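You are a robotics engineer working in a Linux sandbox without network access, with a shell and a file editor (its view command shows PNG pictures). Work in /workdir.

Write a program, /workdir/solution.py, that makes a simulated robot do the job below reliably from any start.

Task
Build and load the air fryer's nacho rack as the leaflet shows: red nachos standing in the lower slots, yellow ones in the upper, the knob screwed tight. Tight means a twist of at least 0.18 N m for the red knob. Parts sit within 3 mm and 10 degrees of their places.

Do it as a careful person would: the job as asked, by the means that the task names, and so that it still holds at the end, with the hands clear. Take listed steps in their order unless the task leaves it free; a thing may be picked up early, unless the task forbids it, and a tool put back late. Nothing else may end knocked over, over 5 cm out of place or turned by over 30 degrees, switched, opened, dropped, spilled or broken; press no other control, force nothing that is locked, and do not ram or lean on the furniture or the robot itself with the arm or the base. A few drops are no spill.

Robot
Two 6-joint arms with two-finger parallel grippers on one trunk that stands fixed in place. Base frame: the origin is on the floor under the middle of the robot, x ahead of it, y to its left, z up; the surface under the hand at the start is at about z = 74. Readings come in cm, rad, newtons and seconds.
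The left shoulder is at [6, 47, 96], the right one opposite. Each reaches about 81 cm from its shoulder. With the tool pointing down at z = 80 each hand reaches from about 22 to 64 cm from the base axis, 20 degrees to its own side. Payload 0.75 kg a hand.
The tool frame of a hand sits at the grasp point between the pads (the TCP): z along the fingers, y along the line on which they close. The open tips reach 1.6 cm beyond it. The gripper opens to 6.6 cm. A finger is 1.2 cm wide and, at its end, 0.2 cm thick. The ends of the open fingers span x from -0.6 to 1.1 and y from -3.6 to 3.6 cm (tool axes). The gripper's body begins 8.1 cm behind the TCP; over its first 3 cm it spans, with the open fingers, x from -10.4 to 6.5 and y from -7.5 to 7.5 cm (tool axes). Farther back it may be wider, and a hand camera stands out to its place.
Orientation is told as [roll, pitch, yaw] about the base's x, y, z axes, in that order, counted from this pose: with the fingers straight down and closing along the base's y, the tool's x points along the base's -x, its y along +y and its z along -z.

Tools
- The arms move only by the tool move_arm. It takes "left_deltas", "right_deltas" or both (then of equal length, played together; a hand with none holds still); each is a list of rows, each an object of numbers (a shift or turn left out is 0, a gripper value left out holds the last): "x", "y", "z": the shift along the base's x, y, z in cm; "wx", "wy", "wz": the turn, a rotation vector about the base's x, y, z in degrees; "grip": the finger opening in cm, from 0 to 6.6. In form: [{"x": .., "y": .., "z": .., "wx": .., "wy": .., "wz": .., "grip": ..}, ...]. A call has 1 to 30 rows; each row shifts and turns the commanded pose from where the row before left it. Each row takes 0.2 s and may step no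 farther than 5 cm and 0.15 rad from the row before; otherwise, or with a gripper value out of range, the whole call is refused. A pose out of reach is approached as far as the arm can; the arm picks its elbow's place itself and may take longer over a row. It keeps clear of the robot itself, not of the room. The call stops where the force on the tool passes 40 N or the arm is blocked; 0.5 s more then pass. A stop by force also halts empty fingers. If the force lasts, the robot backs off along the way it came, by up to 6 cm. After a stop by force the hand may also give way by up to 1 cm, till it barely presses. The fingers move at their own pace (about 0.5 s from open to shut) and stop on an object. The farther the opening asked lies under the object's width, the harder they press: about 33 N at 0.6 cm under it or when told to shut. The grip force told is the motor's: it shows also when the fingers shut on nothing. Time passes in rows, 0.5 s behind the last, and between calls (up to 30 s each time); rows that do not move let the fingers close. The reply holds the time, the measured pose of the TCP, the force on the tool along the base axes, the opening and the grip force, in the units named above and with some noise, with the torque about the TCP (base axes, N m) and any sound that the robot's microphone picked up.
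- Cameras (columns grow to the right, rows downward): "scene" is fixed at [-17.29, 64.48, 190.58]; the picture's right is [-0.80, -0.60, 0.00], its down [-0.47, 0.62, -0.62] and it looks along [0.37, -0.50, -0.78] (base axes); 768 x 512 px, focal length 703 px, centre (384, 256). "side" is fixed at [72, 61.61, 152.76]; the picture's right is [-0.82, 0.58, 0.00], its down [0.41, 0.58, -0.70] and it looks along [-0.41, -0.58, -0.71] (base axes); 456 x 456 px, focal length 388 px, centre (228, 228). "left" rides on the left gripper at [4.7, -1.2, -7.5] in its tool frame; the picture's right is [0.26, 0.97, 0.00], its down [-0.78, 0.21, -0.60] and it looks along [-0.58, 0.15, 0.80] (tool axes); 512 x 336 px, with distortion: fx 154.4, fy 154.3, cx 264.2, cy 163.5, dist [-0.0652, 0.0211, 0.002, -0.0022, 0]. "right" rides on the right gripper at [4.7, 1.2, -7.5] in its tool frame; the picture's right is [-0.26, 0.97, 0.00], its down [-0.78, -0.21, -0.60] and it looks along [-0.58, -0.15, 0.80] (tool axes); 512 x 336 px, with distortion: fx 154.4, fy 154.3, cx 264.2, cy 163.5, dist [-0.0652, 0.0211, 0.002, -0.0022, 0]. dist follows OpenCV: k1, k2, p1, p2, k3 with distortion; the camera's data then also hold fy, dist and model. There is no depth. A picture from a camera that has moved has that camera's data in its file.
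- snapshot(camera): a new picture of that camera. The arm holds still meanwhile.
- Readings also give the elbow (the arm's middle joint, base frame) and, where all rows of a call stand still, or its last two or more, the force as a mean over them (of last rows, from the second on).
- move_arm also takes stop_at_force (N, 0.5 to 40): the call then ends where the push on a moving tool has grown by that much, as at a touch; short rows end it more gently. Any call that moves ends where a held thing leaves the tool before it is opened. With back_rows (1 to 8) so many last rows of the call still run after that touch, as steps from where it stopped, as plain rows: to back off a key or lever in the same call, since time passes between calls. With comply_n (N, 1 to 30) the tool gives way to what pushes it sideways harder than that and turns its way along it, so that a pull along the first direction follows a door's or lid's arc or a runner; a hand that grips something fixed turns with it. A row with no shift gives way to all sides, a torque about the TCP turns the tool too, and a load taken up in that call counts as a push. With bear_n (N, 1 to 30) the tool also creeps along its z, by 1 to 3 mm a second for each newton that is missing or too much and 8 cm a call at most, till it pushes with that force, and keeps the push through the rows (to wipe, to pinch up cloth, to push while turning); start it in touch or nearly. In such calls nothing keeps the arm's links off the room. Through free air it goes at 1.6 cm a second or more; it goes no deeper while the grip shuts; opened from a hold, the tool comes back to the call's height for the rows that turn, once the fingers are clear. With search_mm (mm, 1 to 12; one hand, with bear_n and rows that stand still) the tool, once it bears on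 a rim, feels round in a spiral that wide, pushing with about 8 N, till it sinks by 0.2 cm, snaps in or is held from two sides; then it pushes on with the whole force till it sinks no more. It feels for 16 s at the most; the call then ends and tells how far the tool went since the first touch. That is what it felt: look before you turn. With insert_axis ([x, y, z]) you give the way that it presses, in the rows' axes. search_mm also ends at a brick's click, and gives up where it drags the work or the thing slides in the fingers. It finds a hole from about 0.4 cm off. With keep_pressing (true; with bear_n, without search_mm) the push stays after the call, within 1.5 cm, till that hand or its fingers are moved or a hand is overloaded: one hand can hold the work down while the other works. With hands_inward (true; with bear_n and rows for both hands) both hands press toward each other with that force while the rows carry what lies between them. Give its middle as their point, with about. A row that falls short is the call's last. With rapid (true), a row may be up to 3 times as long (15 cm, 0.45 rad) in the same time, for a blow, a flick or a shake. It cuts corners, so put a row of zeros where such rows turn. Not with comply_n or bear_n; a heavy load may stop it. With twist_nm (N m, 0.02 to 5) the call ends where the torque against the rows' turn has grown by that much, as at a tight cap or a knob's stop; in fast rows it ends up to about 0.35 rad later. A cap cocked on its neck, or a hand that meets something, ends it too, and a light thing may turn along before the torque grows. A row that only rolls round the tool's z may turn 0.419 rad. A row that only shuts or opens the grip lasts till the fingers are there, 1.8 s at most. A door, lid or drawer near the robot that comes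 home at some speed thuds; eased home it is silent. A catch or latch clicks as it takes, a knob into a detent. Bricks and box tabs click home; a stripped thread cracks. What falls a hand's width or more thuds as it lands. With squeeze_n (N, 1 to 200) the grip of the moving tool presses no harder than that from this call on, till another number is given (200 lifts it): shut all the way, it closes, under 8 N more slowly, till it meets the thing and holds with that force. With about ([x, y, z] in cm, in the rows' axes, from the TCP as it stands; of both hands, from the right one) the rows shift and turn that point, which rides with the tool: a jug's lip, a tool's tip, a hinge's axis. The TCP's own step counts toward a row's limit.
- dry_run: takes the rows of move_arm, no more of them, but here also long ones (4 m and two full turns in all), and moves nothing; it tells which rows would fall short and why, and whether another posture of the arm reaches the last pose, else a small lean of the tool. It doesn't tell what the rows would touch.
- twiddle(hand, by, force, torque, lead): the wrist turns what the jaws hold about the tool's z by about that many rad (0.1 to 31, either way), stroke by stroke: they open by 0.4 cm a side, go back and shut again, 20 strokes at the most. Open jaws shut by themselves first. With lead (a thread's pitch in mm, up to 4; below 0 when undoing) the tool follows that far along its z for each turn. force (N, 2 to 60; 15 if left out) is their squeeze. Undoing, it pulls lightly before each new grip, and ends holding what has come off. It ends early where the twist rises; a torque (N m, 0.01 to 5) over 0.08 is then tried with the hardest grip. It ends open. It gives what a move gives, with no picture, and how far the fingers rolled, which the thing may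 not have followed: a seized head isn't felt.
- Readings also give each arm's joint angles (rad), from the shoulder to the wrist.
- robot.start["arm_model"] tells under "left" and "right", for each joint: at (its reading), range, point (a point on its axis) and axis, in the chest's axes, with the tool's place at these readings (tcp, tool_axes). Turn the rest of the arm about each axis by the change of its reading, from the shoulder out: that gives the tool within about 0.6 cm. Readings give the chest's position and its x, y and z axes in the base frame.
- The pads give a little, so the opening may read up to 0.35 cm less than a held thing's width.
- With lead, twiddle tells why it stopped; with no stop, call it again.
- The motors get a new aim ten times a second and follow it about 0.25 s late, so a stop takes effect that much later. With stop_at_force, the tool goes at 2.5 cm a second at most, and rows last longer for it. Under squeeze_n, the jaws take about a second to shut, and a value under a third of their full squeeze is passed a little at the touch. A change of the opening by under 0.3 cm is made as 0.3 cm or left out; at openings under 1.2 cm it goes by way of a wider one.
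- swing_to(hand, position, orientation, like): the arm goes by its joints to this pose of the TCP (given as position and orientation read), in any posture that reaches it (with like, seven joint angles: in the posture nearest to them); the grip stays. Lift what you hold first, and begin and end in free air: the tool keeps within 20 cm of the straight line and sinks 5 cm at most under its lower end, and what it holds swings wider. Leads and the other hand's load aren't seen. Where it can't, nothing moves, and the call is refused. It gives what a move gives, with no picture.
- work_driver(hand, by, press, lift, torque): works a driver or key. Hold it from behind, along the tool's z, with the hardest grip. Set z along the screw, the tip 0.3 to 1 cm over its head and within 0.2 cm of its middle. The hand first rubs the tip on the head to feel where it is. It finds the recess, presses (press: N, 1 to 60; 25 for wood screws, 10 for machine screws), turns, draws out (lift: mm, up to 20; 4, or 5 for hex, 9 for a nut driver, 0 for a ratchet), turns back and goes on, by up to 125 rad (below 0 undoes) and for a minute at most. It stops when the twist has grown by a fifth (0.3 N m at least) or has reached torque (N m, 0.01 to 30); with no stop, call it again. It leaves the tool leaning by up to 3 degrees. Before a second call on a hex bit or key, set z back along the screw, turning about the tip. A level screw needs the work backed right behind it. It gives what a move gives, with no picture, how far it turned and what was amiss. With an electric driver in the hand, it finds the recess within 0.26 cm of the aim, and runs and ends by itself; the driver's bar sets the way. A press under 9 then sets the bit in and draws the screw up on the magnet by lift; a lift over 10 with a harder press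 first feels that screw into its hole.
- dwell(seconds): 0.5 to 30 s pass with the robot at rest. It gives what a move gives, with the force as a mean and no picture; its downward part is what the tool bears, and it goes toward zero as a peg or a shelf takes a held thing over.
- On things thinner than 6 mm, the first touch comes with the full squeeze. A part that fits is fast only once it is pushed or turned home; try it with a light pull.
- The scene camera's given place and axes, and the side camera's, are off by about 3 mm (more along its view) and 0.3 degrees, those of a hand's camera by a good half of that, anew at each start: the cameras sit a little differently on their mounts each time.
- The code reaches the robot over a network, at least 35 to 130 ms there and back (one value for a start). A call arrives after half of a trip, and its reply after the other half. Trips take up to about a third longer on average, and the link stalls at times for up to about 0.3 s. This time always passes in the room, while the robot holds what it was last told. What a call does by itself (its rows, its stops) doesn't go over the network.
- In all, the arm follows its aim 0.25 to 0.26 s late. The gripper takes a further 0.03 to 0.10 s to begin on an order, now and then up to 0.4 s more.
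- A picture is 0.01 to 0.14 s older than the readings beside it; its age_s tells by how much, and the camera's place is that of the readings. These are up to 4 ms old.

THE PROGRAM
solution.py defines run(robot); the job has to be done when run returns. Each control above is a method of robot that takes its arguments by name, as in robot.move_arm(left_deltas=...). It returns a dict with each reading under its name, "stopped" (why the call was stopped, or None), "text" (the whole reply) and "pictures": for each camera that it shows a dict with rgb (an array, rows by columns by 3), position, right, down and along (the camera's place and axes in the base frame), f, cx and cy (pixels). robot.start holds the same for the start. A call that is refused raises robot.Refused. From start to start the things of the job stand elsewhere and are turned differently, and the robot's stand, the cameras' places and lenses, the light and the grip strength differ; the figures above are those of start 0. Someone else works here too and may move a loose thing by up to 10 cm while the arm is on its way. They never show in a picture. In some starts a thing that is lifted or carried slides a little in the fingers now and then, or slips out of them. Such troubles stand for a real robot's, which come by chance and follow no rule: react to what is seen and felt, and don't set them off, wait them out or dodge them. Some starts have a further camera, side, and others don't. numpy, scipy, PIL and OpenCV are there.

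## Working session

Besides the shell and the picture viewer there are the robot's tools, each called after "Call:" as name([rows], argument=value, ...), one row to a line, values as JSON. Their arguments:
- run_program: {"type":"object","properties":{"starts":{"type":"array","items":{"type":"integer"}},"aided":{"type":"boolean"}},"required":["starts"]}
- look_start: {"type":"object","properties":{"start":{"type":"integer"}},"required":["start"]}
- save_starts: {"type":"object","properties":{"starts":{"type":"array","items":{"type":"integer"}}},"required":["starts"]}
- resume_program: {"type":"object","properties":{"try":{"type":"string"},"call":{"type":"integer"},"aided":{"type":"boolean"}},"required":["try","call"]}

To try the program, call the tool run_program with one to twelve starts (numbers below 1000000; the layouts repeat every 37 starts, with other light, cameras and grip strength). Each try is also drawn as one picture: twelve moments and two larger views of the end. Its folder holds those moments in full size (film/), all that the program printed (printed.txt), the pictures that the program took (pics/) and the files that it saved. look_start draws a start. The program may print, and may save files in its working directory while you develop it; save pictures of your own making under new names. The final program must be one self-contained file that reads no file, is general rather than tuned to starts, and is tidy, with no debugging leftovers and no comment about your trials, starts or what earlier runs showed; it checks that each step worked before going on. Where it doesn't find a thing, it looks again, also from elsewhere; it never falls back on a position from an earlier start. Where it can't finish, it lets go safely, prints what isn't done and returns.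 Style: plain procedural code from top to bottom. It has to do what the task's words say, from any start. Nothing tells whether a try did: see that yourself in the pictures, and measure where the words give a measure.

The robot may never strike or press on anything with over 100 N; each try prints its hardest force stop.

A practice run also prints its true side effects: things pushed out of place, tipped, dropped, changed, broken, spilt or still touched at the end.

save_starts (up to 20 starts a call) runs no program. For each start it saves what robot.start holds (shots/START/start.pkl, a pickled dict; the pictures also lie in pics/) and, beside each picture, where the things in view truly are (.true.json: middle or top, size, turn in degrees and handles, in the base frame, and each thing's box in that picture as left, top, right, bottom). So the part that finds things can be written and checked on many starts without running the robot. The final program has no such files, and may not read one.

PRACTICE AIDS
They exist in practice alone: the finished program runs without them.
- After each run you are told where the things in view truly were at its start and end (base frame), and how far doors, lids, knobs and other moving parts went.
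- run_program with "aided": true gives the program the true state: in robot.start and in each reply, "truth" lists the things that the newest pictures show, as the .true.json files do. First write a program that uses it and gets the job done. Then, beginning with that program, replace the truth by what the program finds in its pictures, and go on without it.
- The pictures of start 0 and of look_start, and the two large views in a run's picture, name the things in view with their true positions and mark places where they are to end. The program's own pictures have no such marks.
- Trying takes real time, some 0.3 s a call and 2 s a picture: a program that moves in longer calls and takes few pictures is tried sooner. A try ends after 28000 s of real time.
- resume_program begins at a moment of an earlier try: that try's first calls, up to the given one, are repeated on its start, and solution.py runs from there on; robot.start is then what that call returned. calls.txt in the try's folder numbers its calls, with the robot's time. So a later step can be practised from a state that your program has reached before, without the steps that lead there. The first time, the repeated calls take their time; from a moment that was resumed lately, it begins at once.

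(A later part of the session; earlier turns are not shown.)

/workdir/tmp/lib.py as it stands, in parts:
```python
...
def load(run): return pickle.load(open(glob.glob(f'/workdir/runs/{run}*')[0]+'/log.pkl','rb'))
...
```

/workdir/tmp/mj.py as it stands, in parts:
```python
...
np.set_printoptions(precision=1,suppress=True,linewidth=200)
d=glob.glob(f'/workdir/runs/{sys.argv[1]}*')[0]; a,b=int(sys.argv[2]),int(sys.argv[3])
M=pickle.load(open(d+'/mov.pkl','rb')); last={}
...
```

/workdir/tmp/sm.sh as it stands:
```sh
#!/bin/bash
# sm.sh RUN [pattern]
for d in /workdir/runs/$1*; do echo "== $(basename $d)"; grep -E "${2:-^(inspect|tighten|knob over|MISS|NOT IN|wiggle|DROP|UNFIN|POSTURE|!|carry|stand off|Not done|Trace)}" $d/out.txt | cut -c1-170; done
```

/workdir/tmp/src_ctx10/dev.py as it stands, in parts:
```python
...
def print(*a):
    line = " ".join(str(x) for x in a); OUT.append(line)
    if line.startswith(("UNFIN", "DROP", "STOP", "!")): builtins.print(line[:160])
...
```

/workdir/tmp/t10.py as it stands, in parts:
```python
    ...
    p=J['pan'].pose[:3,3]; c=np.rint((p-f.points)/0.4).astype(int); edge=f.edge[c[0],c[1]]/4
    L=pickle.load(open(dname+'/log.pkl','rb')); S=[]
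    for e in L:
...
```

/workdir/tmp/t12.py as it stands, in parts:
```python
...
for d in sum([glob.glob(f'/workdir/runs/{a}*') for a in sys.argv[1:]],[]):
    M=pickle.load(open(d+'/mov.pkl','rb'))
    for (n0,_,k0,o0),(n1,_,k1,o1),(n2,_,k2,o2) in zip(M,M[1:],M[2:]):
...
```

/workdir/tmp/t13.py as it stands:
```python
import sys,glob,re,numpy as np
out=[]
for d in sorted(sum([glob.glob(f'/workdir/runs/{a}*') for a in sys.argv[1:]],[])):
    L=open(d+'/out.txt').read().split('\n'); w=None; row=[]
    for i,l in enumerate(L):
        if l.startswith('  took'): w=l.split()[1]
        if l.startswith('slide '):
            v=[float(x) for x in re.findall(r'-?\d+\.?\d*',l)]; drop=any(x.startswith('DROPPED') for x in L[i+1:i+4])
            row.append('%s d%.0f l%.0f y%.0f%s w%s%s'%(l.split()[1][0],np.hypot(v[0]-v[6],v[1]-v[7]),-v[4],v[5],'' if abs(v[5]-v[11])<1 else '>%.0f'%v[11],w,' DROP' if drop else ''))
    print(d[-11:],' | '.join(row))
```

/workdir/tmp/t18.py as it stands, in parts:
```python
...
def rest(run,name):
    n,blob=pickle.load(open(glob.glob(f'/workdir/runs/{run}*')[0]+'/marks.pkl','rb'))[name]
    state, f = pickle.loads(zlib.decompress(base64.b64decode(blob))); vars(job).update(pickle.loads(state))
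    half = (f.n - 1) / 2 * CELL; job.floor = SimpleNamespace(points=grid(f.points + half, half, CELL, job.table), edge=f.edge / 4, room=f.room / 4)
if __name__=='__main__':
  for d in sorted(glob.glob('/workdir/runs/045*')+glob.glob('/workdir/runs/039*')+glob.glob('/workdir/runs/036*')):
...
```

Call:
run_program(starts=[4,18,16,27,28,29,30,31,32,33,34,35], aided=true)

```text
start 4: the program ran to its end; ended at 1873 s after 1303 calls; force stops 0; side effects: none; picture: runs/052_start4/film.png
truly, at the start (base frame, cm): black drip pan middle [42.0, 12.0, 79.1], turned -90.0 degrees; round slotted rack middle [35.7, 31.7, 75.0], turned -84.0 degrees; round slotted rack middle [32.6, -7.8, 75.0], turned -92.0 degrees; black riser middle [55.8, 3.3, 75.8], turned -78.0 degrees; red chilli nacho middle [30.0, 47.6, 77.5], turned -80.0 degrees; red chilli nacho middle [36.1, 48.6, 77.5], turned -80.0 degrees; red chilli nacho middle [39.1, 49.1, 77.5], turned -80.0 degrees; red chilli nacho middle [48.3, 50.7, 77.5], turned -80.0 degrees; red chilli nacho middle [40.7, -25.6, 77.5], turned -83.0 degrees; red chilli nacho middle [49.9, -24.5, 77.5], turned -83.0 degrees; red chilli nacho middle [53.0, -24.1, 77.5], turned -83.0 degrees; red chilli nacho middle [59.1, -23.3, 77.5], turned -83.0 degrees; yellow corn nacho middle [33.0, 48.1, 77.5], turned -80.0 degrees; yellow corn nacho middle [42.2, 49.7, 77.5], turned -80.0 degrees; yellow corn nacho middle [45.3, 50.2, 77.5], turned -80.0 degrees; yellow corn nacho middle [51.4, 51.3, 77.5], turned -80.0 degrees
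truly, at the end (base frame, cm): black drip pan middle [36.7, -1.8, 79.1], turned -85.0 degrees; round slotted rack middle [36.7, -1.9, 81.8], turned -85.0 degrees; round slotted rack middle [36.7, -1.8, 76.1], turned -175.0 degrees; black riser middle [36.7, -1.8, 79.0], turned -94.0 degrees; red chilli nacho middle [32.8, 1.6, 77.7], turned -40.0 degrees; red chilli nacho middle [36.3, 3.3, 77.7], turned -86.0 degrees; red chilli nacho middle [31.5, -2.2, 77.7], turned 5.0 degrees; red chilli nacho middle [40.2, 2.3, 77.7], turned -130.0 degrees; red chilli nacho middle [33.4, -5.8, 77.7], turned -130.0 degrees; red chilli nacho middle [37.2, -7.2, 77.7], turned -85.0 degrees; red chilli nacho middle [40.9, -5.4, 77.7], turned -40.0 degrees; yellow corn nacho middle [32.6, 1.6, 83.4], turned -40.0 degrees; yellow corn nacho middle [36.2, 3.5, 83.4], turned -85.0 degrees; yellow corn nacho middle [31.5, -2.2, 83.4], turned 5.0 degrees; yellow corn nacho middle [40.1, 2.2, 83.4], turned -130.0 degrees; yellow corn nacho middle [33.4, -5.9, 83.4], turned -130.0 degrees
STOPPED 137 stopped in row 14 (right hand): the held thing left the tool; the comm
DROPPED 137 0.9 [43.31  5.78 82.67]
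STOPPED 153 stopped in row 19 (right hand): the held thing left the tool; the comm
DROPPED 153 0.78 [46.03 -2.21 82.69]
STOPPED 282 stopped in row 7 (left hand): the held thing left the tool; the comman
DROPPED 282 2.58 [53.98 24.39 89.76]
STOPPED 1052 stopped in row 18 (right hand): the torque grew by the amount asked; t

start 18: the program ran to its end; ended at 1653 s after 1210 calls; force stops 0; side effects: none; picture: runs/052_start18/film.png
truly, at the start (base frame, cm): black drip pan middle [47.0, -3.0, 79.1], turned -90.0 degrees; round slotted rack middle [35.2, 16.6, 75.0], turned 4.0 degrees; round slotted rack middle [38.2, -22.6, 75.0], turned -95.0 degrees; black riser middle [29.5, -9.0, 75.8], turned -128.0 degrees; red chilli nacho middle [40.6, 38.8, 77.5], turned -103.0 degrees; red chilli nacho middle [46.7, 37.4, 77.5], turned -103.0 degrees; red chilli nacho middle [49.7, 36.7, 77.5], turned -103.0 degrees; red chilli nacho middle [58.8, 34.7, 77.5], turned -103.0 degrees; red chilli nacho middle [38.5, -41.2, 77.5], turned -85.0 degrees; red chilli nacho middle [47.8, -40.4, 77.5], turned -85.0 degrees; red chilli nacho middle [50.9, -40.1, 77.5], turned -85.0 degrees; red chilli nacho middle [57.1, -39.6, 77.5], turned -85.0 degrees; yellow corn nacho middle [43.6, 38.1, 77.5], turned -103.0 degrees; yellow corn nacho middle [52.7, 36.1, 77.5], turned -103.0 degrees; yellow corn nacho middle [55.7, 35.4, 77.5], turned -103.0 degrees; yellow corn nacho middle [61.8, 34.0, 77.5], turned -103.0 degrees
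truly, at the end (base frame, cm): black drip pan middle [34.0, -3.8, 79.1], turned -90.0 degrees; round slotted rack middle [34.0, -3.7, 81.8], turned 0.0 degrees; round slotted rack middle [34.0, -3.8, 76.1], turned -90.0 degrees; red chilli nacho middle [30.2, 0.0, 77.7], turned -45.0 degrees; red chilli nacho middle [34.0, 1.6, 77.7], turned -90.0 degrees; red chilli nacho middle [28.7, -3.8, 77.7], turned 0.0 degrees; red chilli nacho middle [37.7, -0.1, 77.7], turned -135.0 degrees; red chilli nacho middle [30.2, -7.5, 77.7], turned -135.0 degrees; red chilli nacho middle [34.1, -9.1, 77.7], turned -90.0 degrees; red chilli nacho middle [39.2, -3.8, 77.7], turned 179.0 degrees; red chilli nacho middle [37.8, -7.6, 77.7], turned -45.0 degrees; yellow corn nacho middle [30.3, 0.1, 83.4], turned -45.0 degrees; yellow corn nacho middle [34.1, 1.6, 83.4], turned -90.0 degrees; yellow corn nacho middle [37.8, 0.0, 83.4], turned -135.0 degrees; yellow corn nacho middle [28.5, -3.8, 83.4], turned 0.0 degrees; yellow corn nacho middle [30.1, -7.5, 83.4], turned -136.0 degrees
STOPPED 900 stopped in row 20 (right hand): the torque grew by the amount asked; t

start 16: the program ran to its end; ended at 2698 s after 1919 calls; force stops 0; side effects: none; picture: runs/052_start16/film.png
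truly, at the start (base frame, cm): black drip pan middle [62.0, 7.0, 79.1], turned -90.0 degrees; round slotted rack middle [53.3, 28.4, 75.0], turned -91.0 degrees; round slotted rack middle [53.2, -13.0, 75.0], turned -85.0 degrees; black riser middle [49.5, 2.2, 75.8], turned 97.0 degrees; red chilli nacho middle [53.8, 47.3, 77.5], turned -102.0 degrees; red chilli nacho middle [59.9, 46.0, 77.5], turned -102.0 degrees; red chilli nacho middle [62.9, 45.3, 77.5], turned -102.0 degrees; red chilli nacho middle [72.0, 43.3, 77.5], turned -102.0 degrees; red chilli nacho middle [49.8, -31.1, 77.5], turned -83.0 degrees; red chilli nacho middle [59.1, -30.0, 77.5], turned -83.0 degrees; red chilli nacho middle [62.2, -29.6, 77.5], turned -83.0 degrees; red chilli nacho middle [68.3, -28.9, 77.5], turned -83.0 degrees; yellow corn nacho middle [56.8, 46.7, 77.5], turned -102.0 degrees; yellow corn nacho middle [65.9, 44.6, 77.5], turned -102.0 degrees; yellow corn nacho middle [68.9, 44.0, 77.5], turned -102.0 degrees; yellow corn nacho middle [75.0, 42.6, 77.5], turned -102.0 degrees
truly, at the end (base frame, cm): black drip pan middle [42.9, 6.6, 79.1], turned -101.0 degrees; round slotted rack middle [42.9, 6.5, 76.1], turned -101.0 degrees; round slotted rack middle [42.9, 6.6, 81.8], turned -101.0 degrees; black riser middle [42.8, 6.6, 79.0], turned 112.0 degrees; red chilli nacho middle [43.6, 11.7, 77.7], turned 79.0 degrees; red chilli nacho middle [47.2, 9.5, 77.7], turned -146.0 degrees; red chilli nacho middle [48.0, 5.6, 77.7], turned 169.0 degrees; red chilli nacho middle [45.8, 2.3, 77.7], turned 124.0 degrees; red chilli nacho middle [39.7, 10.8, 77.7], turned 124.0 degrees; red chilli nacho middle [41.9, 1.4, 77.7], turned -101.0 degrees; red chilli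 nacho middle [37.9, 7.6, 77.7], turned -11.0 degrees; red chilli nacho middle [38.6, 3.7, 77.7], turned -146.0 degrees; yellow corn nacho middle [43.9, 11.9, 83.4], turned 79.0 degrees; yellow corn nacho middle [47.3, 9.6, 83.4], turned -147.0 degrees; yellow corn nacho middle [47.6, 5.7, 83.7], turned 170.0 degrees; yellow corn nacho middle [45.8, 2.1, 83.4], turned 124.0 degrees
STOPPED 1233 stopped in row 17 (left hand): the torque grew by the amount asked; th

start 27: the program ran to its end; ended at 2101 s after 1411 calls; force stops 1, the hardest at 45 N; side effects: none; picture: runs/052_start27/film.png
truly, at the start (base frame, cm): black drip pan middle [52.0, -8.0, 79.1], turned -90.0 degrees; round slotted rack middle [48.7, 15.2, 75.0], turned -89.0 degrees; round slotted rack middle [49.4, -29.5, 75.0], turned -84.0 degrees; black riser middle [64.5, -7.2, 75.8], turned -119.0 degrees; red chilli nacho middle [44.5, 32.0, 77.5], turned -91.0 degrees; red chilli nacho middle [50.7, 32.0, 77.5], turned -91.0 degrees; red chilli nacho middle [53.8, 31.9, 77.5], turned -91.0 degrees; red chilli nacho middle [63.1, 31.8, 77.5], turned -91.0 degrees; red chilli nacho middle [51.1, -46.9, 77.5], turned -88.0 degrees; red chilli nacho middle [60.4, -46.6, 77.5], turned -88.0 degrees; red chilli nacho middle [63.5, -46.5, 77.5], turned -88.0 degrees; red chilli nacho middle [69.7, -46.3, 77.5], turned -88.0 degrees; yellow corn nacho middle [47.6, 32.0, 77.5], turned -91.0 degrees; yellow corn nacho middle [56.9, 31.9, 77.5], turned -91.0 degrees; yellow corn nacho middle [60.0, 31.8, 77.5], turned -91.0 degrees; yellow corn nacho middle [66.2, 31.7, 77.5], turned -91.0 degrees
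truly, at the end (base frame, cm): black drip pan middle [38.5, -3.6, 79.1], turned -91.0 degrees; round slotted rack middle [38.4, -3.5, 81.8], turned -91.0 degrees; round slotted rack middle [38.5, -3.6, 76.1], turned -91.0 degrees; black riser middle [38.5, -3.6, 79.0], turned -119.0 degrees; red chilli nacho middle [34.7, -7.2, 77.7], turned -136.0 degrees; red chilli nacho middle [38.5, 1.7, 77.7], turned -92.0 degrees; red chilli nacho middle [33.2, -3.5, 77.7], turned -2.0 degrees; red chilli nacho middle [34.7, 0.2, 77.7], turned -46.0 degrees; red chilli nacho middle [38.3, -8.9, 77.7], turned 88.0 degrees; red chilli nacho middle [42.2, -7.5, 77.7], turned 134.0 degrees; red chilli nacho middle [43.8, -3.7, 77.7], turned -1.0 degrees; red chilli nacho middle [42.2, 0.0, 77.7], turned 44.0 degrees; yellow corn nacho middle [34.6, -7.3, 83.4], turned -136.0 degrees; yellow corn nacho middle [38.5, 1.8, 83.4], turned -91.0 degrees; yellow corn nacho middle [34.9, 0.3, 83.4], turned -46.0 degrees; yellow corn nacho middle [33.2, -3.4, 83.4], turned -1.0 degrees
STOPPED 503 stopped in row 1 (right hand): the force on the tool passed its limit 
STOPPED 941 stopped in row 13 (right hand): the torque grew by the amount asked; t

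start 28: the program ran to its end; ended at 1770 s after 1260 calls; force stops 0; side effects: none; picture: runs/052_start28/film.png
truly, at the start (base frame, cm): black drip pan middle [47.0, 7.0, 79.1], turned -90.0 degrees; round slotted rack middle [39.1, 27.9, 75.0], turned -88.0 degrees; round slotted rack middle [38.1, -13.4, 75.0], turned -73.0 degrees; black riser middle [61.1, 2.8, 75.8], turned -131.0 degrees; red chilli nacho middle [41.8, 43.7, 77.5], turned -79.0 degrees; red chilli nacho middle [47.9, 44.9, 77.5], turned -79.0 degrees; red chilli nacho middle [50.9, 45.5, 77.5], turned -79.0 degrees; red chilli nacho middle [60.0, 47.2, 77.5], turned -79.0 degrees; red chilli nacho middle [35.4, -29.8, 77.5], turned -90.0 degrees; red chilli nacho middle [44.7, -29.8, 77.5], turned -90.0 degrees; red chilli nacho middle [47.8, -29.8, 77.5], turned -90.0 degrees; red chilli nacho middle [54.0, -29.8, 77.5], turned -90.0 degrees; yellow corn nacho middle [44.8, 44.3, 77.5], turned -79.0 degrees; yellow corn nacho middle [53.9, 46.1, 77.5], turned -79.0 degrees; yellow corn nacho middle [57.0, 46.6, 77.5], turned -79.0 degrees; yellow corn nacho middle [63.1, 47.8, 77.5], turned -79.0 degrees
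truly, at the end (base frame, cm): black drip pan middle [33.1, 4.4, 79.1], turned -90.0 degrees; round slotted rack middle [33.0, 4.4, 76.1], turned -90.0 degrees; round slotted rack middle [33.0, 4.4, 81.8], turned -91.0 degrees; red chilli nacho middle [29.3, 8.1, 77.7], turned -45.0 degrees; red chilli nacho middle [33.0, 9.8, 77.7], turned -90.0 degrees; red chilli nacho middle [38.4, 4.4, 77.7], turned 0.0 degrees; red chilli nacho middle [36.9, 8.2, 77.7], turned -135.0 degrees; red chilli nacho middle [29.2, 0.7, 77.7], turned -135.0 degrees; red chilli nacho middle [33.0, -0.9, 77.7], turned -90.0 degrees; red chilli nacho middle [27.9, 4.5, 77.7], turned 180.0 degrees; red chilli nacho middle [36.8, 0.6, 77.7], turned -45.0 degrees; yellow corn nacho middle [29.3, 8.2, 83.4], turned -46.0 degrees; yellow corn nacho middle [36.8, 8.0, 83.4], turned -136.0 degrees; yellow corn nacho middle [33.2, 9.8, 83.4], turned -91.0 degrees; yellow corn nacho middle [38.4, 4.4, 83.4], turned -1.0 degrees; yellow corn nacho middle [29.3, 0.7, 83.4], turned -136.0 degrees
STOPPED 854 stopped in row 1 (left hand): the held thing left the tool; the comman
STOPPED 910 stopped in row 1 (left hand): the held thing left the tool; the comman
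STOPPED 962 stopped in row 18 (left hand): the torque grew by the amount asked; th
STOPPED 970 stopped in row 1 (left hand): the held thing left the tool; the comman

start 29: the program ran to its end; ended at 1607 s after 1164 calls; force stops 0; side effects: none; picture: runs/052_start29/film.png
truly, at the start (base frame, cm): black drip pan middle [47.0, -3.0, 79.1], turned -90.0 degrees; round slotted rack middle [37.0, 17.1, 75.0], turned -75.0 degrees; round slotted rack middle [38.2, -22.4, 75.0], turned -80.0 degrees; black riser middle [61.7, 1.4, 75.8], turned 47.0 degrees; red chilli nacho middle [36.2, 38.0, 77.5], turned -101.0 degrees; red chilli nacho middle [42.3, 36.8, 77.5], turned -101.0 degrees; red chilli nacho middle [45.4, 36.2, 77.5], turned -101.0 degrees; red chilli nacho middle [54.5, 34.5, 77.5], turned -101.0 degrees; red chilli nacho middle [37.0, -38.0, 77.5], turned -91.0 degrees; red chilli nacho middle [46.3, -38.2, 77.5], turned -91.0 degrees; red chilli nacho middle [49.4, -38.3, 77.5], turned -91.0 degrees; red chilli nacho middle [55.6, -38.4, 77.5], turned -91.0 degrees; yellow corn nacho middle [39.3, 37.4, 77.5], turned -101.0 degrees; yellow corn nacho middle [48.4, 35.7, 77.5], turned -101.0 degrees; yellow corn nacho middle [51.5, 35.1, 77.5], turned -101.0 degrees; yellow corn nacho middle [57.6, 33.9, 77.5], turned -101.0 degrees
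truly, at the end (base frame, cm): black drip pan middle [34.9, -3.5, 79.1], turned -91.0 degrees; round slotted rack middle [35.0, -3.5, 81.8], turned -92.0 degrees; round slotted rack middle [35.0, -3.6, 76.1], turned -92.0 degrees; black riser middle [35.0, -3.5, 79.0], turned 48.0 degrees; red chilli nacho middle [31.3, 0.3, 77.7], turned -47.0 degrees; red chilli nacho middle [35.1, 1.7, 77.7], turned -91.0 degrees; red chilli nacho middle [29.6, -3.3, 77.7], turned -2.0 degrees; red chilli nacho middle [38.8, 0.1, 77.7], turned -136.0 degrees; red chilli nacho middle [31.1, -7.2, 77.7], turned -137.0 degrees; red chilli nacho middle [34.8, -8.8, 77.7], turned -90.0 degrees; red chilli nacho middle [40.4, -3.8, 77.7], turned 178.0 degrees; red chilli nacho middle [38.5, -7.3, 77.7], turned -47.0 degrees; yellow corn nacho middle [31.4, 0.4, 83.4], turned -47.0 degrees; yellow corn nacho middle [35.2, 1.8, 83.4], turned -92.0 degrees; yellow corn nacho middle [38.9, 0.2, 83.4], turned -137.0 degrees; yellow corn nacho middle [29.5, -3.4, 83.4], turned -2.0 degrees
STOPPED 819 stopped in row 17 (right hand): the torque grew by the amount asked; t

start 30: the program ran to its end; ended at 1783 s after 1226 calls; force stops 0; side effects: none; picture: runs/052_start30/film.png
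truly, at the start (base frame, cm): black drip pan middle [47.0, 7.0, 79.1], turned -90.0 degrees; round slotted rack middle [38.0, 27.3, 75.0], turned -74.0 degrees; round slotted rack middle [37.2, -12.0, 75.0], turned -88.0 degrees; black riser middle [32.2, 6.0, 75.8], turned 144.0 degrees; red chilli nacho middle [37.4, 45.0, 77.5], turned -80.0 degrees; red chilli nacho middle [43.5, 46.1, 77.5], turned -80.0 degrees; red chilli nacho middle [46.6, 46.6, 77.5], turned -80.0 degrees; red chilli nacho middle [55.8, 48.3, 77.5], turned -80.0 degrees; red chilli nacho middle [32.4, -30.7, 77.5], turned -84.0 degrees; red chilli nacho middle [41.7, -29.6, 77.5], turned -84.0 degrees; red chilli nacho middle [44.7, -29.3, 77.5], turned -84.0 degrees; red chilli nacho middle [50.9, -28.6, 77.5], turned -84.0 degrees; yellow corn nacho middle [40.5, 45.6, 77.5], turned -80.0 degrees; yellow corn nacho middle [49.6, 47.2, 77.5], turned -80.0 degrees; yellow corn nacho middle [52.7, 47.7, 77.5], turned -80.0 degrees; yellow corn nacho middle [58.8, 48.8, 77.5], turned -80.0 degrees
truly, at the end (base frame, cm): black drip pan middle [31.9, 6.2, 79.1], turned -86.0 degrees; round slotted rack middle [31.9, 6.2, 76.1], turned -87.0 degrees; round slotted rack middle [31.9, 6.2, 81.8], turned -86.0 degrees; black riser middle [31.9, 6.2, 79.0], turned 146.0 degrees; red chilli nacho middle [27.9, 9.7, 77.7], turned -42.0 degrees; red chilli nacho middle [31.7, 11.5, 77.7], turned -87.0 degrees; red chilli nacho middle [37.2, 6.4, 77.7], turned 3.0 degrees; red chilli nacho middle [35.4, 10.2, 77.7], turned -132.0 degrees; red chilli nacho middle [28.4, 2.3, 77.7], turned -132.0 degrees; red chilli nacho middle [32.1, 0.9, 77.7], turned -87.0 degrees; red chilli nacho middle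 [26.7, 6.0, 77.7], turned -176.0 degrees; red chilli nacho middle [35.8, 2.7, 77.7], turned -43.0 degrees; yellow corn nacho middle [28.0, 9.7, 83.4], turned -41.0 degrees; yellow corn nacho middle [31.5, 11.4, 83.4], turned -86.0 degrees; yellow corn nacho middle [35.3, 10.2, 83.4], turned -131.0 degrees; yellow corn nacho middle [37.3, 6.6, 83.4], turned 4.0 degrees
STOPPED 92 stopped in row 10 (left hand): the held thing left the tool; the comma
DROPPED 92 0.8 [42.37  6.59 82.6 ]
STOPPED 856 stopped in row 18 (left hand): the torque grew by the amount asked; th

start 31: the program ran to its end; ended at 2119 s after 1503 calls; force stops 0; side effects: none; picture: runs/052_start31/film.png
truly, at the start (base frame, cm): black drip pan middle [56.2, -7.5, 79.1], turned -88.0 degrees; round slotted rack middle [44.0, 12.5, 75.0], turned -178.0 degrees; round slotted rack middle [47.5, -27.5, 75.0], turned -78.0 degrees; black riser middle [42.4, -11.0, 75.8], turned -52.0 degrees; red chilli nacho middle [47.8, 27.2, 77.5], turned -84.0 degrees; red chilli nacho middle [54.0, 27.9, 77.5], turned -84.0 degrees; red chilli nacho middle [57.1, 28.2, 77.5], turned -84.0 degrees; red chilli nacho middle [66.3, 29.2, 77.5], turned -84.0 degrees; red chilli nacho middle [48.0, -42.9, 77.5], turned -91.0 degrees; red chilli nacho middle [57.3, -43.1, 77.5], turned -91.0 degrees; red chilli nacho middle [60.4, -43.2, 77.5], turned -91.0 degrees; red chilli nacho middle [66.6, -43.4, 77.5], turned -91.0 degrees; yellow corn nacho middle [50.9, 27.5, 77.5], turned -84.0 degrees; yellow corn nacho middle [60.2, 28.5, 77.5], turned -84.0 degrees; yellow corn nacho middle [63.2, 28.9, 77.5], turned -84.0 degrees; yellow corn nacho middle [69.4, 29.6, 77.5], turned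 -84.0 degrees
truly, at the end (base frame, cm): black drip pan middle [42.2, -6.9, 79.1], turned -87.0 degrees; round slotted rack middle [42.2, -6.8, 81.8], turned -88.0 degrees; round slotted rack middle [42.2, -6.9, 76.1], turned -88.0 degrees; black riser middle [42.2, -6.8, 79.0], turned -37.0 degrees; red chilli nacho middle [38.6, -10.6, 77.7], turned -133.0 degrees; red chilli nacho middle [42.0, -1.7, 77.7], turned -88.0 degrees; red chilli nacho middle [42.3, -12.1, 77.7], turned -89.0 degrees; red chilli nacho middle [38.3, -3.3, 77.7], turned -43.0 degrees; red chilli nacho middle [36.9, -7.0, 77.7], turned -178.0 degrees; red chilli nacho middle [46.1, -10.5, 77.7], turned -43.0 degrees; red chilli nacho middle [47.4, -6.7, 77.7], turned -179.0 degrees; red chilli nacho middle [45.8, -3.0, 77.7], turned -133.0 degrees; yellow corn nacho middle [38.5, -10.8, 83.4], turned -133.0 degrees; yellow corn nacho middle [42.4, -12.0, 83.4], turned -88.0 degrees; yellow corn nacho middle [38.3, -3.1, 83.4], turned -43.0 degrees; yellow corn nacho middle [42.1, -1.5, 83.4], turned -88.0 degrees
STOPPED 123 stopped in row 15 (right hand): the held thing left the tool; the comm
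DROPPED 123 0.78 [46.18 -7.01 82.92]
STOPPED 1051 stopped in row 15 (right hand): the torque grew by the amount asked; t

start 32: the program ran to its end; ended at 2178 s after 1476 calls; force stops 0; side effects: none; picture: runs/052_start32/film.png
truly, at the start (base frame, cm): black drip pan middle [48.5, -7.5, 79.1], turned -92.0 degrees; round slotted rack middle [45.4, 12.8, 75.0], turned -6.0 degrees; round slotted rack middle [40.1, -27.4, 75.0], turned -80.0 degrees; black riser middle [31.2, 13.8, 75.8], turned 8.0 degrees; red chilli nacho middle [33.5, 34.0, 77.5], turned -103.0 degrees; red chilli nacho middle [39.5, 32.6, 77.5], turned -103.0 degrees; red chilli nacho middle [42.5, 31.9, 77.5], turned -103.0 degrees; red chilli nacho middle [51.5, 29.7, 77.5], turned -103.0 degrees; red chilli nacho middle [34.3, -43.3, 77.5], turned -92.0 degrees; red chilli nacho middle [43.6, -43.6, 77.5], turned -92.0 degrees; red chilli nacho middle [46.7, -43.7, 77.5], turned -92.0 degrees; red chilli nacho middle [52.9, -43.9, 77.5], turned -92.0 degrees; yellow corn nacho middle [36.5, 33.3, 77.5], turned -103.0 degrees; yellow corn nacho middle [45.5, 31.1, 77.5], turned -103.0 degrees; yellow corn nacho middle [48.5, 30.4, 77.5], turned -103.0 degrees; yellow corn nacho middle [54.6, 29.0, 77.5], turned -103.0 degrees
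truly, at the end (base frame, cm): black drip pan middle [34.5, -4.1, 79.1], turned -89.0 degrees; round slotted rack middle [34.5, -4.0, 81.8], turned 1.0 degrees; round slotted rack middle [34.5, -4.0, 76.1], turned -90.0 degrees; red chilli nacho middle [30.8, -0.3, 77.7], turned -45.0 degrees; red chilli nacho middle [34.4, 1.1, 77.7], turned -90.0 degrees; red chilli nacho middle [29.1, -4.1, 77.7], turned 0.0 degrees; red chilli nacho middle [38.3, -0.3, 77.7], turned -135.0 degrees; red chilli nacho middle [30.7, -7.9, 77.7], turned -135.0 degrees; red chilli nacho middle [34.5, -9.4, 77.7], turned -90.0 degrees; red chilli nacho middle [39.8, -4.0, 77.7], turned -180.0 degrees; red chilli nacho middle [38.3, -7.8, 77.7], turned -45.0 degrees; yellow corn nacho middle [30.7, -0.3, 83.4], turned -44.0 degrees; yellow corn nacho middle [34.4, 1.3, 83.4], turned -89.0 degrees; yellow corn nacho middle [38.9, 0.7, 83.8], turned -134.0 degrees; yellow corn nacho middle [29.1, -4.2, 83.4], turned 2.0 degrees; yellow corn nacho middle [30.7, -7.9, 83.4], turned -133.0 degrees
STOPPED 872 stopped in row 19 (right hand): the torque grew by the amount asked; t

start 33: the program ran to its end; ended at 1655 s after 1168 calls; force stops 0; side effects: none; picture: runs/052_start33/film.png
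truly, at the start (base frame, cm): black drip pan middle [47.0, -3.0, 79.1], turned -90.0 degrees; round slotted rack middle [39.0, 19.4, 75.0], turned -89.0 degrees; round slotted rack middle [38.4, -23.4, 75.0], turned -81.0 degrees; black riser middle [34.6, -3.3, 75.8], turned 86.0 degrees; red chilli nacho middle [33.2, 36.8, 77.5], turned -92.0 degrees; red chilli nacho middle [39.4, 36.6, 77.5], turned -92.0 degrees; red chilli nacho middle [42.5, 36.4, 77.5], turned -92.0 degrees; red chilli nacho middle [51.8, 36.1, 77.5], turned -92.0 degrees; red chilli nacho middle [36.9, -38.7, 77.5], turned -93.0 degrees; red chilli nacho middle [46.2, -39.2, 77.5], turned -93.0 degrees; red chilli nacho middle [49.3, -39.4, 77.5], turned -93.0 degrees; red chilli nacho middle [55.5, -39.7, 77.5], turned -93.0 degrees; yellow corn nacho middle [36.3, 36.7, 77.5], turned -92.0 degrees; yellow corn nacho middle [45.6, 36.3, 77.5], turned -92.0 degrees; yellow corn nacho middle [48.7, 36.2, 77.5], turned -92.0 degrees; yellow corn nacho middle [54.9, 36.0, 77.5], turned -92.0 degrees
truly, at the end (base frame, cm): black drip pan middle [36.6, -2.5, 79.1], turned -89.0 degrees; round slotted rack middle [36.6, -2.5, 81.8], turned -89.0 degrees; round slotted rack middle [36.6, -2.4, 76.1], turned -89.0 degrees; black riser middle [36.6, -2.5, 79.0], turned 99.0 degrees; red chilli nacho middle [32.7, 1.3, 77.7], turned -44.0 degrees; red chilli nacho middle [36.5, 2.8, 77.7], turned -90.0 degrees; red chilli nacho middle [31.2, -2.5, 77.7], turned 1.0 degrees; red chilli nacho middle [40.2, 1.4, 77.7], turned -134.0 degrees; red chilli nacho middle [32.9, -6.3, 77.7], turned -133.0 degrees; red chilli nacho middle [36.7, -7.8, 77.7], turned -89.0 degrees; red chilli nacho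 middle [40.5, -6.1, 77.7], turned -44.0 degrees; red chilli nacho middle [41.8, -2.4, 77.7], turned -179.0 degrees; yellow corn nacho middle [32.8, 1.2, 83.4], turned -44.0 degrees; yellow corn nacho middle [36.4, 2.7, 83.4], turned -89.0 degrees; yellow corn nacho middle [40.2, 1.3, 83.4], turned -134.0 degrees; yellow corn nacho middle [31.3, -2.6, 83.4], turned 1.0 degrees
STOPPED 823 stopped in row 16 (right hand): the torque grew by the amount asked; t

start 34: the program ran to its end; ended at 1757 s after 1281 calls; force stops 0; side effects: none; picture: runs/052_start34/film.png
truly, at the start (base frame, cm): black drip pan middle [52.0, 7.0, 79.1], turned -90.0 degrees; round slotted rack middle [41.8, 27.7, 75.0], turned -73.0 degrees; round slotted rack middle [45.2, -13.0, 75.0], turned 86.0 degrees; black riser middle [60.2, 27.3, 75.8], turned 66.0 degrees; red chilli nacho middle [41.6, 43.8, 77.5], turned -76.0 degrees; red chilli nacho middle [47.6, 45.3, 77.5], turned -76.0 degrees; red chilli nacho middle [50.6, 46.1, 77.5], turned -76.0 degrees; red chilli nacho middle [59.6, 48.4, 77.5], turned -76.0 degrees; red chilli nacho middle [36.8, -28.0, 77.5], turned -99.0 degrees; red chilli nacho middle [46.0, -29.4, 77.5], turned -99.0 degrees; red chilli nacho middle [49.1, -29.9, 77.5], turned -99.0 degrees; red chilli nacho middle [55.2, -30.8, 77.5], turned -99.0 degrees; yellow corn nacho middle [44.6, 44.6, 77.5], turned -76.0 degrees; yellow corn nacho middle [53.6, 46.8, 77.5], turned -76.0 degrees; yellow corn nacho middle [56.6, 47.6, 77.5], turned -76.0 degrees; yellow corn nacho middle [62.6, 49.1, 77.5], turned -76.0 degrees
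truly, at the end (base frame, cm): black drip pan middle [35.6, -0.5, 79.1], turned -86.0 degrees; round slotted rack middle [35.7, -0.4, 81.8], turned -86.0 degrees; round slotted rack middle [35.6, -0.5, 76.1], turned 94.0 degrees; black riser middle [35.6, -0.5, 79.0], turned 25.0 degrees; red chilli nacho middle [31.7, 3.0, 77.7], turned -41.0 degrees; red chilli nacho middle [35.4, 4.9, 77.7], turned -86.0 degrees; red chilli nacho middle [30.4, -0.9, 77.7], turned 5.0 degrees; red chilli nacho middle [39.1, 3.5, 77.7], turned -132.0 degrees; red chilli nacho middle [32.2, -4.4, 77.7], turned -131.0 degrees; red chilli nacho middle [36.0, -5.7, 77.7], turned -86.0 degrees; red chilli nacho middle [39.6, -3.9, 77.7], turned -41.0 degrees; red chilli nacho middle [41.0, 0.1, 77.7], turned -176.0 degrees; yellow corn nacho middle [31.7, 3.1, 83.4], turned -41.0 degrees; yellow corn nacho middle [35.4, 5.0, 83.4], turned -86.0 degrees; yellow corn nacho middle [39.2, 3.5, 83.4], turned -131.0 degrees; yellow corn nacho middle [30.3, -0.9, 83.4], turned 4.0 degrees
STOPPED 64 stopped in row 28 (left hand): the held thing left the tool; the comma
DROPPED 64 0.81 [35.13  3.72 82.98]
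STOPPED 157 stopped in row 7 (right hand): the held thing left the tool; the comma
DROPPED 157 0.81 [35.95 -1.6  83.04]
STOPPED 172 stopped in row 6 (right hand): the held thing left the tool; the comma
DROPPED 172 0.81 [36.1  -1.62 83.08]
STOPPED 980 stopped in row 16 (right hand): the torque grew by the amount asked; t

start 35: the program ran to its end; ended at 2017 s after 1353 calls; force stops 0; side effects: none; picture: runs/052_start35/film.png
truly, at the start (base frame, cm): black drip pan middle [47.0, -8.0, 79.1], turned -90.0 degrees; round slotted rack middle [37.5, 11.5, 75.0], turned -78.0 degrees; round slotted rack middle [37.6, -28.9, 75.0], turned -89.0 degrees; black riser middle [34.9, -7.0, 75.8], turned -1.0 degrees; red chilli nacho middle [31.9, 31.4, 77.5], turned -100.0 degrees; red chilli nacho middle [38.0, 30.3, 77.5], turned -100.0 degrees; red chilli nacho middle [41.0, 29.7, 77.5], turned -100.0 degrees; red chilli nacho middle [50.2, 28.1, 77.5], turned -100.0 degrees; red chilli nacho middle [36.8, -47.1, 77.5], turned -90.0 degrees; red chilli nacho middle [46.1, -47.1, 77.5], turned -90.0 degrees; red chilli nacho middle [49.2, -47.1, 77.5], turned -90.0 degrees; red chilli nacho middle [55.4, -47.1, 77.5], turned -90.0 degrees; yellow corn nacho middle [34.9, 30.9, 77.5], turned -100.0 degrees; yellow corn nacho middle [44.1, 29.2, 77.5], turned -100.0 degrees; yellow corn nacho middle [47.1, 28.6, 77.5], turned -100.0 degrees; yellow corn nacho middle [53.2, 27.5, 77.5], turned -100.0 degrees
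truly, at the end (base frame, cm): black drip pan middle [32.3, -7.2, 79.1], turned -89.0 degrees; round slotted rack middle [32.4, -7.2, 81.8], turned -88.0 degrees; round slotted rack middle [32.3, -7.2, 76.1], turned -90.0 degrees; black riser middle [32.3, -7.2, 79.0], turned 48.0 degrees; red chilli nacho middle [36.0, -3.4, 77.7], turned -135.0 degrees; red chilli nacho middle [32.3, -1.9, 77.7], turned -90.0 degrees; red chilli nacho middle [27.0, -7.2, 77.7], turned 0.0 degrees; red chilli nacho middle [28.5, -3.4, 77.7], turned -45.0 degrees; red chilli nacho middle [28.5, -11.0, 77.7], turned 45.0 degrees; red chilli nacho middle [32.3, -12.6, 77.7], turned 90.0 degrees; red chilli nacho middle [37.6, -7.2, 77.7], turned 2.0 degrees; red chilli nacho middle [36.0, -11.0, 77.7], turned 135.0 degrees; yellow corn nacho middle [35.9, -3.3, 83.4], turned -133.0 degrees; yellow corn nacho middle [32.3, -1.9, 83.4], turned -89.0 degrees; yellow corn nacho middle [28.6, -3.6, 83.4], turned -43.0 degrees; yellow corn nacho middle [28.6, -11.0, 83.4], turned -134.0 degrees
STOPPED 961 stopped in row 18 (right hand): the torque grew by the amount asked; t
```

```bash
cd /workdir && cat > tmp/judge.py <<'E'
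# judge.py RUN : last known true offsets (radial, lateral, z, tilt) of the nachos in each tier, per-call flips
import sys,pickle,glob,numpy as np
np.set_printoptions(precision=2,suppress=True,linewidth=170)
def stream(d):
    M=pickle.load(open(d+'/mov.pkl','rb')); L=pickle.load(open(d+'/log.pkl','rb')); S=[]
    for n,name,kw,o in M:
        if 'T' in o: S.append((n,o['tag'],o['T']))
    for e in L:
        T=e['truth']; T=T['things'] if isinstance(T,dict) else T
        S.append((e['n'],'SNAP<'+e['tag'],[(t['name'],t['centre'],t['yaw'],t['tilt']) for t in T or []]))
    return sorted(S,key=lambda s:s[0])
def nachos(T):
    pan=[t for t in T if 'pan' in t[0]]; out={}
    if not pan: return out
    p=pan[0]
    for name,c,yaw,tilt in T:
        if 'nacho' not in name or np.hypot(c[0]-p[1][0],c[1]-p[1][1])>9: continue
        z=77.7 if c[2]<80.5 else 83.4
        R=[t for t in T if 'rack' in t[0] and abs(t[1][2]-(z-1.6))<.3 and np.hypot(t[1][0]-p[1][0],t[1][1]-p[1][1])<1]
        if not R: continue
        d=np.subtract(c,R[0][1]); a=np.degrees(np.arctan2(d[1],d[0])); k=int(round((a-p[2])/45))%8
        out[('r' if z<80 else 'y')+str(k)]=(np.hypot(*d[:2])-5.3,np.radians((a-R[0][2]+22.5)%45-22.5)*5.3,c[2]-z,tilt)
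    return out
if __name__=='__main__':
  for d in sorted(glob.glob(f'/workdir/runs/{sys.argv[1]}*')):
    S=stream(d); K=pickle.load(open(d+'/marks.pkl','rb')); m4=K['4'][0] if '4' in K else 0; state={}; ev=[(v[0],'|'+k+'|') for k,v in K.items() if k in '567']
    for n,tag,T in S:
        N=nachos(T); ch=[]
        for k,v in N.items():
            if k[0]=='r' and n>m4 and k in state and (state[k][3]>4)!=(v[3]>4): ch.append(('+' if v[3]>4 else '-')+k)
            state[k]=v
        if ch: ev.append((n,f"\n      {n} {''.join(ch)} "+tag.replace('order<','').replace('send<','').replace('drive<','')[:70]))
    bad={k:np.round(v,2).tolist() for k,v in state.items() if np.linalg.norm(v[:3])>0.26 or v[3]>4}
    print(d[-8:],len(state),'worst %.2f'%max([np.linalg.norm(v[:3]) for v in state.values()]+[0]),bad,' '.join(e[1] for e in sorted(ev)))
E
python3 tmp/judge.py 052
```

```text
_start16 12 worst 0.60 {'r5': [0.06, 0.25, 0.0, 9.0], 'r4': [-0.05, 0.31, 0.0, 9.0], 'y2': [-0.51, 0.01, 0.3, 8.0]} 
      810 +r6 glide<slide_pan<bring_pan<real_run 
      825 +r5 squeeze<shut_on<close_in<take_part<slide_pan<bring_pan 
      874 +r4 squeeze<shut_on<close_in<take_part<slide_pan<bring_pan 
      991 +r1 squeeze<shut_on<grip_in_slot<turn_tier<centre_tier<real_run 
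      992 -r1 open_to<leave_slot<turn_tier<centre_tier<real_run<experiment 
      1013 +r2+r1 squeeze<shut_on<grip_in_slot<turn_tier<centre_tier<real_run |5| |6| 
      1308 -r6 squeeze<shut_on<grip_in_slot<take_nacho<move_nacho<fill_tier 
      1528 -r2-r1 squeeze<shut_on<grip_in_slot<centre_nacho<fill_tier<real_run |7|
_start18 12 worst 0.22 {} |5| |6| |7|
_start27 12 worst 0.18 {} |5| |6| |7|
_start28 12 worst 0.22 {} |5| |6| |7|
_start29 12 worst 0.22 {} |5| |6| |7|
_start30 12 worst 0.12 {} |5| |6| |7|
_start31 12 worst 0.18 {} |5| |6| |7|
_start32 12 worst 1.21 {'y3': [1.14, 0.08, 0.4, 11.0]} |5| |6| |7|
_start33 12 worst 0.15 {} |5| |6| |7|
_start34 12 worst 0.25 {'r2': [0.13, 0.22, 0.0, 9.0]} |5| 
      827 +r2 lower<sink<set_knob<screw_knob |6| |7|
_start35 12 worst 0.20 {} |5| |6| |7|
2_start4 12 worst 0.24 {} |5| |6| |7|
```

```bash
cd /workdir && tmp/sm.sh 052 '^(tighten|MISS|NOT IN|wiggle|UNFIN|POSTURE|!|Not done|Trace|SLID|fix|tumble)' | cut -c1-60 | awk '/^==/{printf "\n%s ", $2; next}/^fix/{printf "%s;", substr($0,4); next}/^wiggle/{printf "w%s ", $2; next}/^tighten/{printf "%s ", $0; next}{printf "%s %s %s %s|", $1,$2,$3,$4}' | cut -c1-700; echo; python3 tmp/t13.py 052
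```

```text
052_start16  [4, 5, 7] [1, 5]; [] [1]; [] [];tighten [-0.08  0.27  0.34  0.33] friction 0.06  [1, 2, 5, 7] [0, 2, 3, 4]; [4, 5] [0, 2, 3, 4, 6]; [5] [0, 2, 3, 6, 7]; [] [0, 2, 3, 6, 7]; [] [0]; [] [0]; [] [0]; [] [0]; [] [0]; [] [0]; [] [0]; [] [0]; [] [0];
052_start18  [1] [7]; [] [7]; [] [];w675 tighten [0.07 0.35 0.36] friction 0.08 NOT IN 1034 1.18|SLIDE 1042 0.0 |NOT IN 1052 1.21|SLIDE 1062 0.0 |NOT IN 1072 1.17|SLIDE 1080 0.0 | [] [];
052_start27  [0, 1, 5, 6] [2, 3, 7]; [] [];tighten [0.04 0.27 0.28 0.35] friction 0.08 MISSED 1056 0.3 2.4| [2, 3, 5] []; [6] []; [] [];
052_start28 NOT IN 351 1.0|SLIDE 359 0.97 | [3, 4, 5] [0]; [3] [0]; [] [4]; [] [];w808 tighten [0.09 0.19 0.29 0.29 0.29] friction 0.05  [1, 3] []; [] [];
052_start29 NOT IN 356 1.02|SLIDE 368 0.0 | [0] [4]; [] [4]; [] [];w667 tighten [-0.07  0.23  0.37  0.35] friction 0.07 NOT IN 953 1.18|SLIDE 961 0.0 |NOT IN 970 1.17|SLIDE 979 0.0 |NOT IN 988 1.15|SLIDE 995 0.0 | [0] []; [] [];
052_start30  [4] [1]; [] [1]; [] [];tighten [0.05 0.18 0.21 0.35 0.36] friction 0.07  [3, 7] []; [4] []; [2] []; [] [];
052_start31 NOT IN 487 1.08|SLIDE 497 0.0 | [7] [2]; [] [2, 3]; [] [];tighten [-0.05  0.23  0.35  0.36] friction 0.06 NOT IN 1236 1.29|SLIDE 1244 0.07 |NOT IN 1335 1.64|SLIDE 1343 0.46 | [4, 6] []; [] [];
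052_start32  [] [1, 2]; [] [2]; [] [];tighten [0.07 0.38 0.37] friction 0.04  [0] [1, 2, 7]; [] [1, 7]; [] [1]; [3] [1]; [] [1, 2]; [] [0, 1, 2]; [] [1, 2]; [] [1, 2]; [] [1]; [] [1]; [] [1, 2]; [] [1, 2]; [] [1];
052_start33 NOT IN 489 1.17|SLIDE 499 0.0 | [7] []; [] [];tighten [-0.01  0.24  0.27  0.24  0.33] friction 0.08  [7] [5]; [5, 7] [5]; [0] []; [] [];
052_start34  [0, 3, 4, 7] [2, 5]; [3] [3]; [] [];tighten [0.02 0.12 0.06 0.22 0.21 0.34 0.33] friction 0.05  [0, 5] []; [] [];
052_start35  [0, 1, 4] []; [0, 1, 2] [1, 2, 7]; [] [5, 6]; [] [];tighten [-0.07  0.23  0.26  0.31] friction 0.08  [0, 4, 6] []; [] [];
052_start4 SLID 558 0.52 |NOT IN 611 1.11|SLIDE 621 0.0 |NOT IN 630 1.18|SLIDE 640 0.0 |NOT IN 650 1.13|SLIDE 660 0.0 |NOT IN 695 1.54|SLIDE 705 0.31 | [] [0, 3, 4, 7]; [] [];tighten [-0.04  0.23  0.37  0.39] friction 0.07  [] [];

052_start16 l d18 l42 y-10 w0.87 | l d4 l6 y-7 w0.78 | l d1 l6 y-96 w0.81 | l d1 l6 y-96 w0.78 | l d1 l6 y-96 w0.78 | l d1 l6 y-95 w0.81 | l d0 l6 y-5 w0.78 | l d3 l4 y-44 w2.37
052_start18 r d13 l14 y90 w0.78
052_start27 r d16 l18 y-0 w0.78
052_start28 l d16 l10 y-90 w0.78
052_start29 r d13 l16 y90 w0.78
052_start30 l d15 l6 y0 w0.8 DROP | l d14 l4 y-90 w0.8
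052_start31 r d14 l28 y-0 w0.78 DROP | r d8 l12 y90 w0.81
052_start32 r d15 l6 y90 w0.78
052_start33 r d11 l20 y90 w0.78
052_start34 l d17 l20 y-0 w0.81 DROP | l d3 l-0 y0 w0.85 | r d5 l6 y90 w0.81 DROP | r d4 l2 y90 w0.81 DROP | r d3 l2 y91 w0.79
052_start35 r d15 l2 y90 w0.8
/052_start4 r d23 l44 y80 w0.9 DROP | r d19 l36 y80 w0.78 DROP | r d12 l24 y90 w0.88 | r d3 l2 y0 w0.77 | r d11 l-0 y89 w0.77
```

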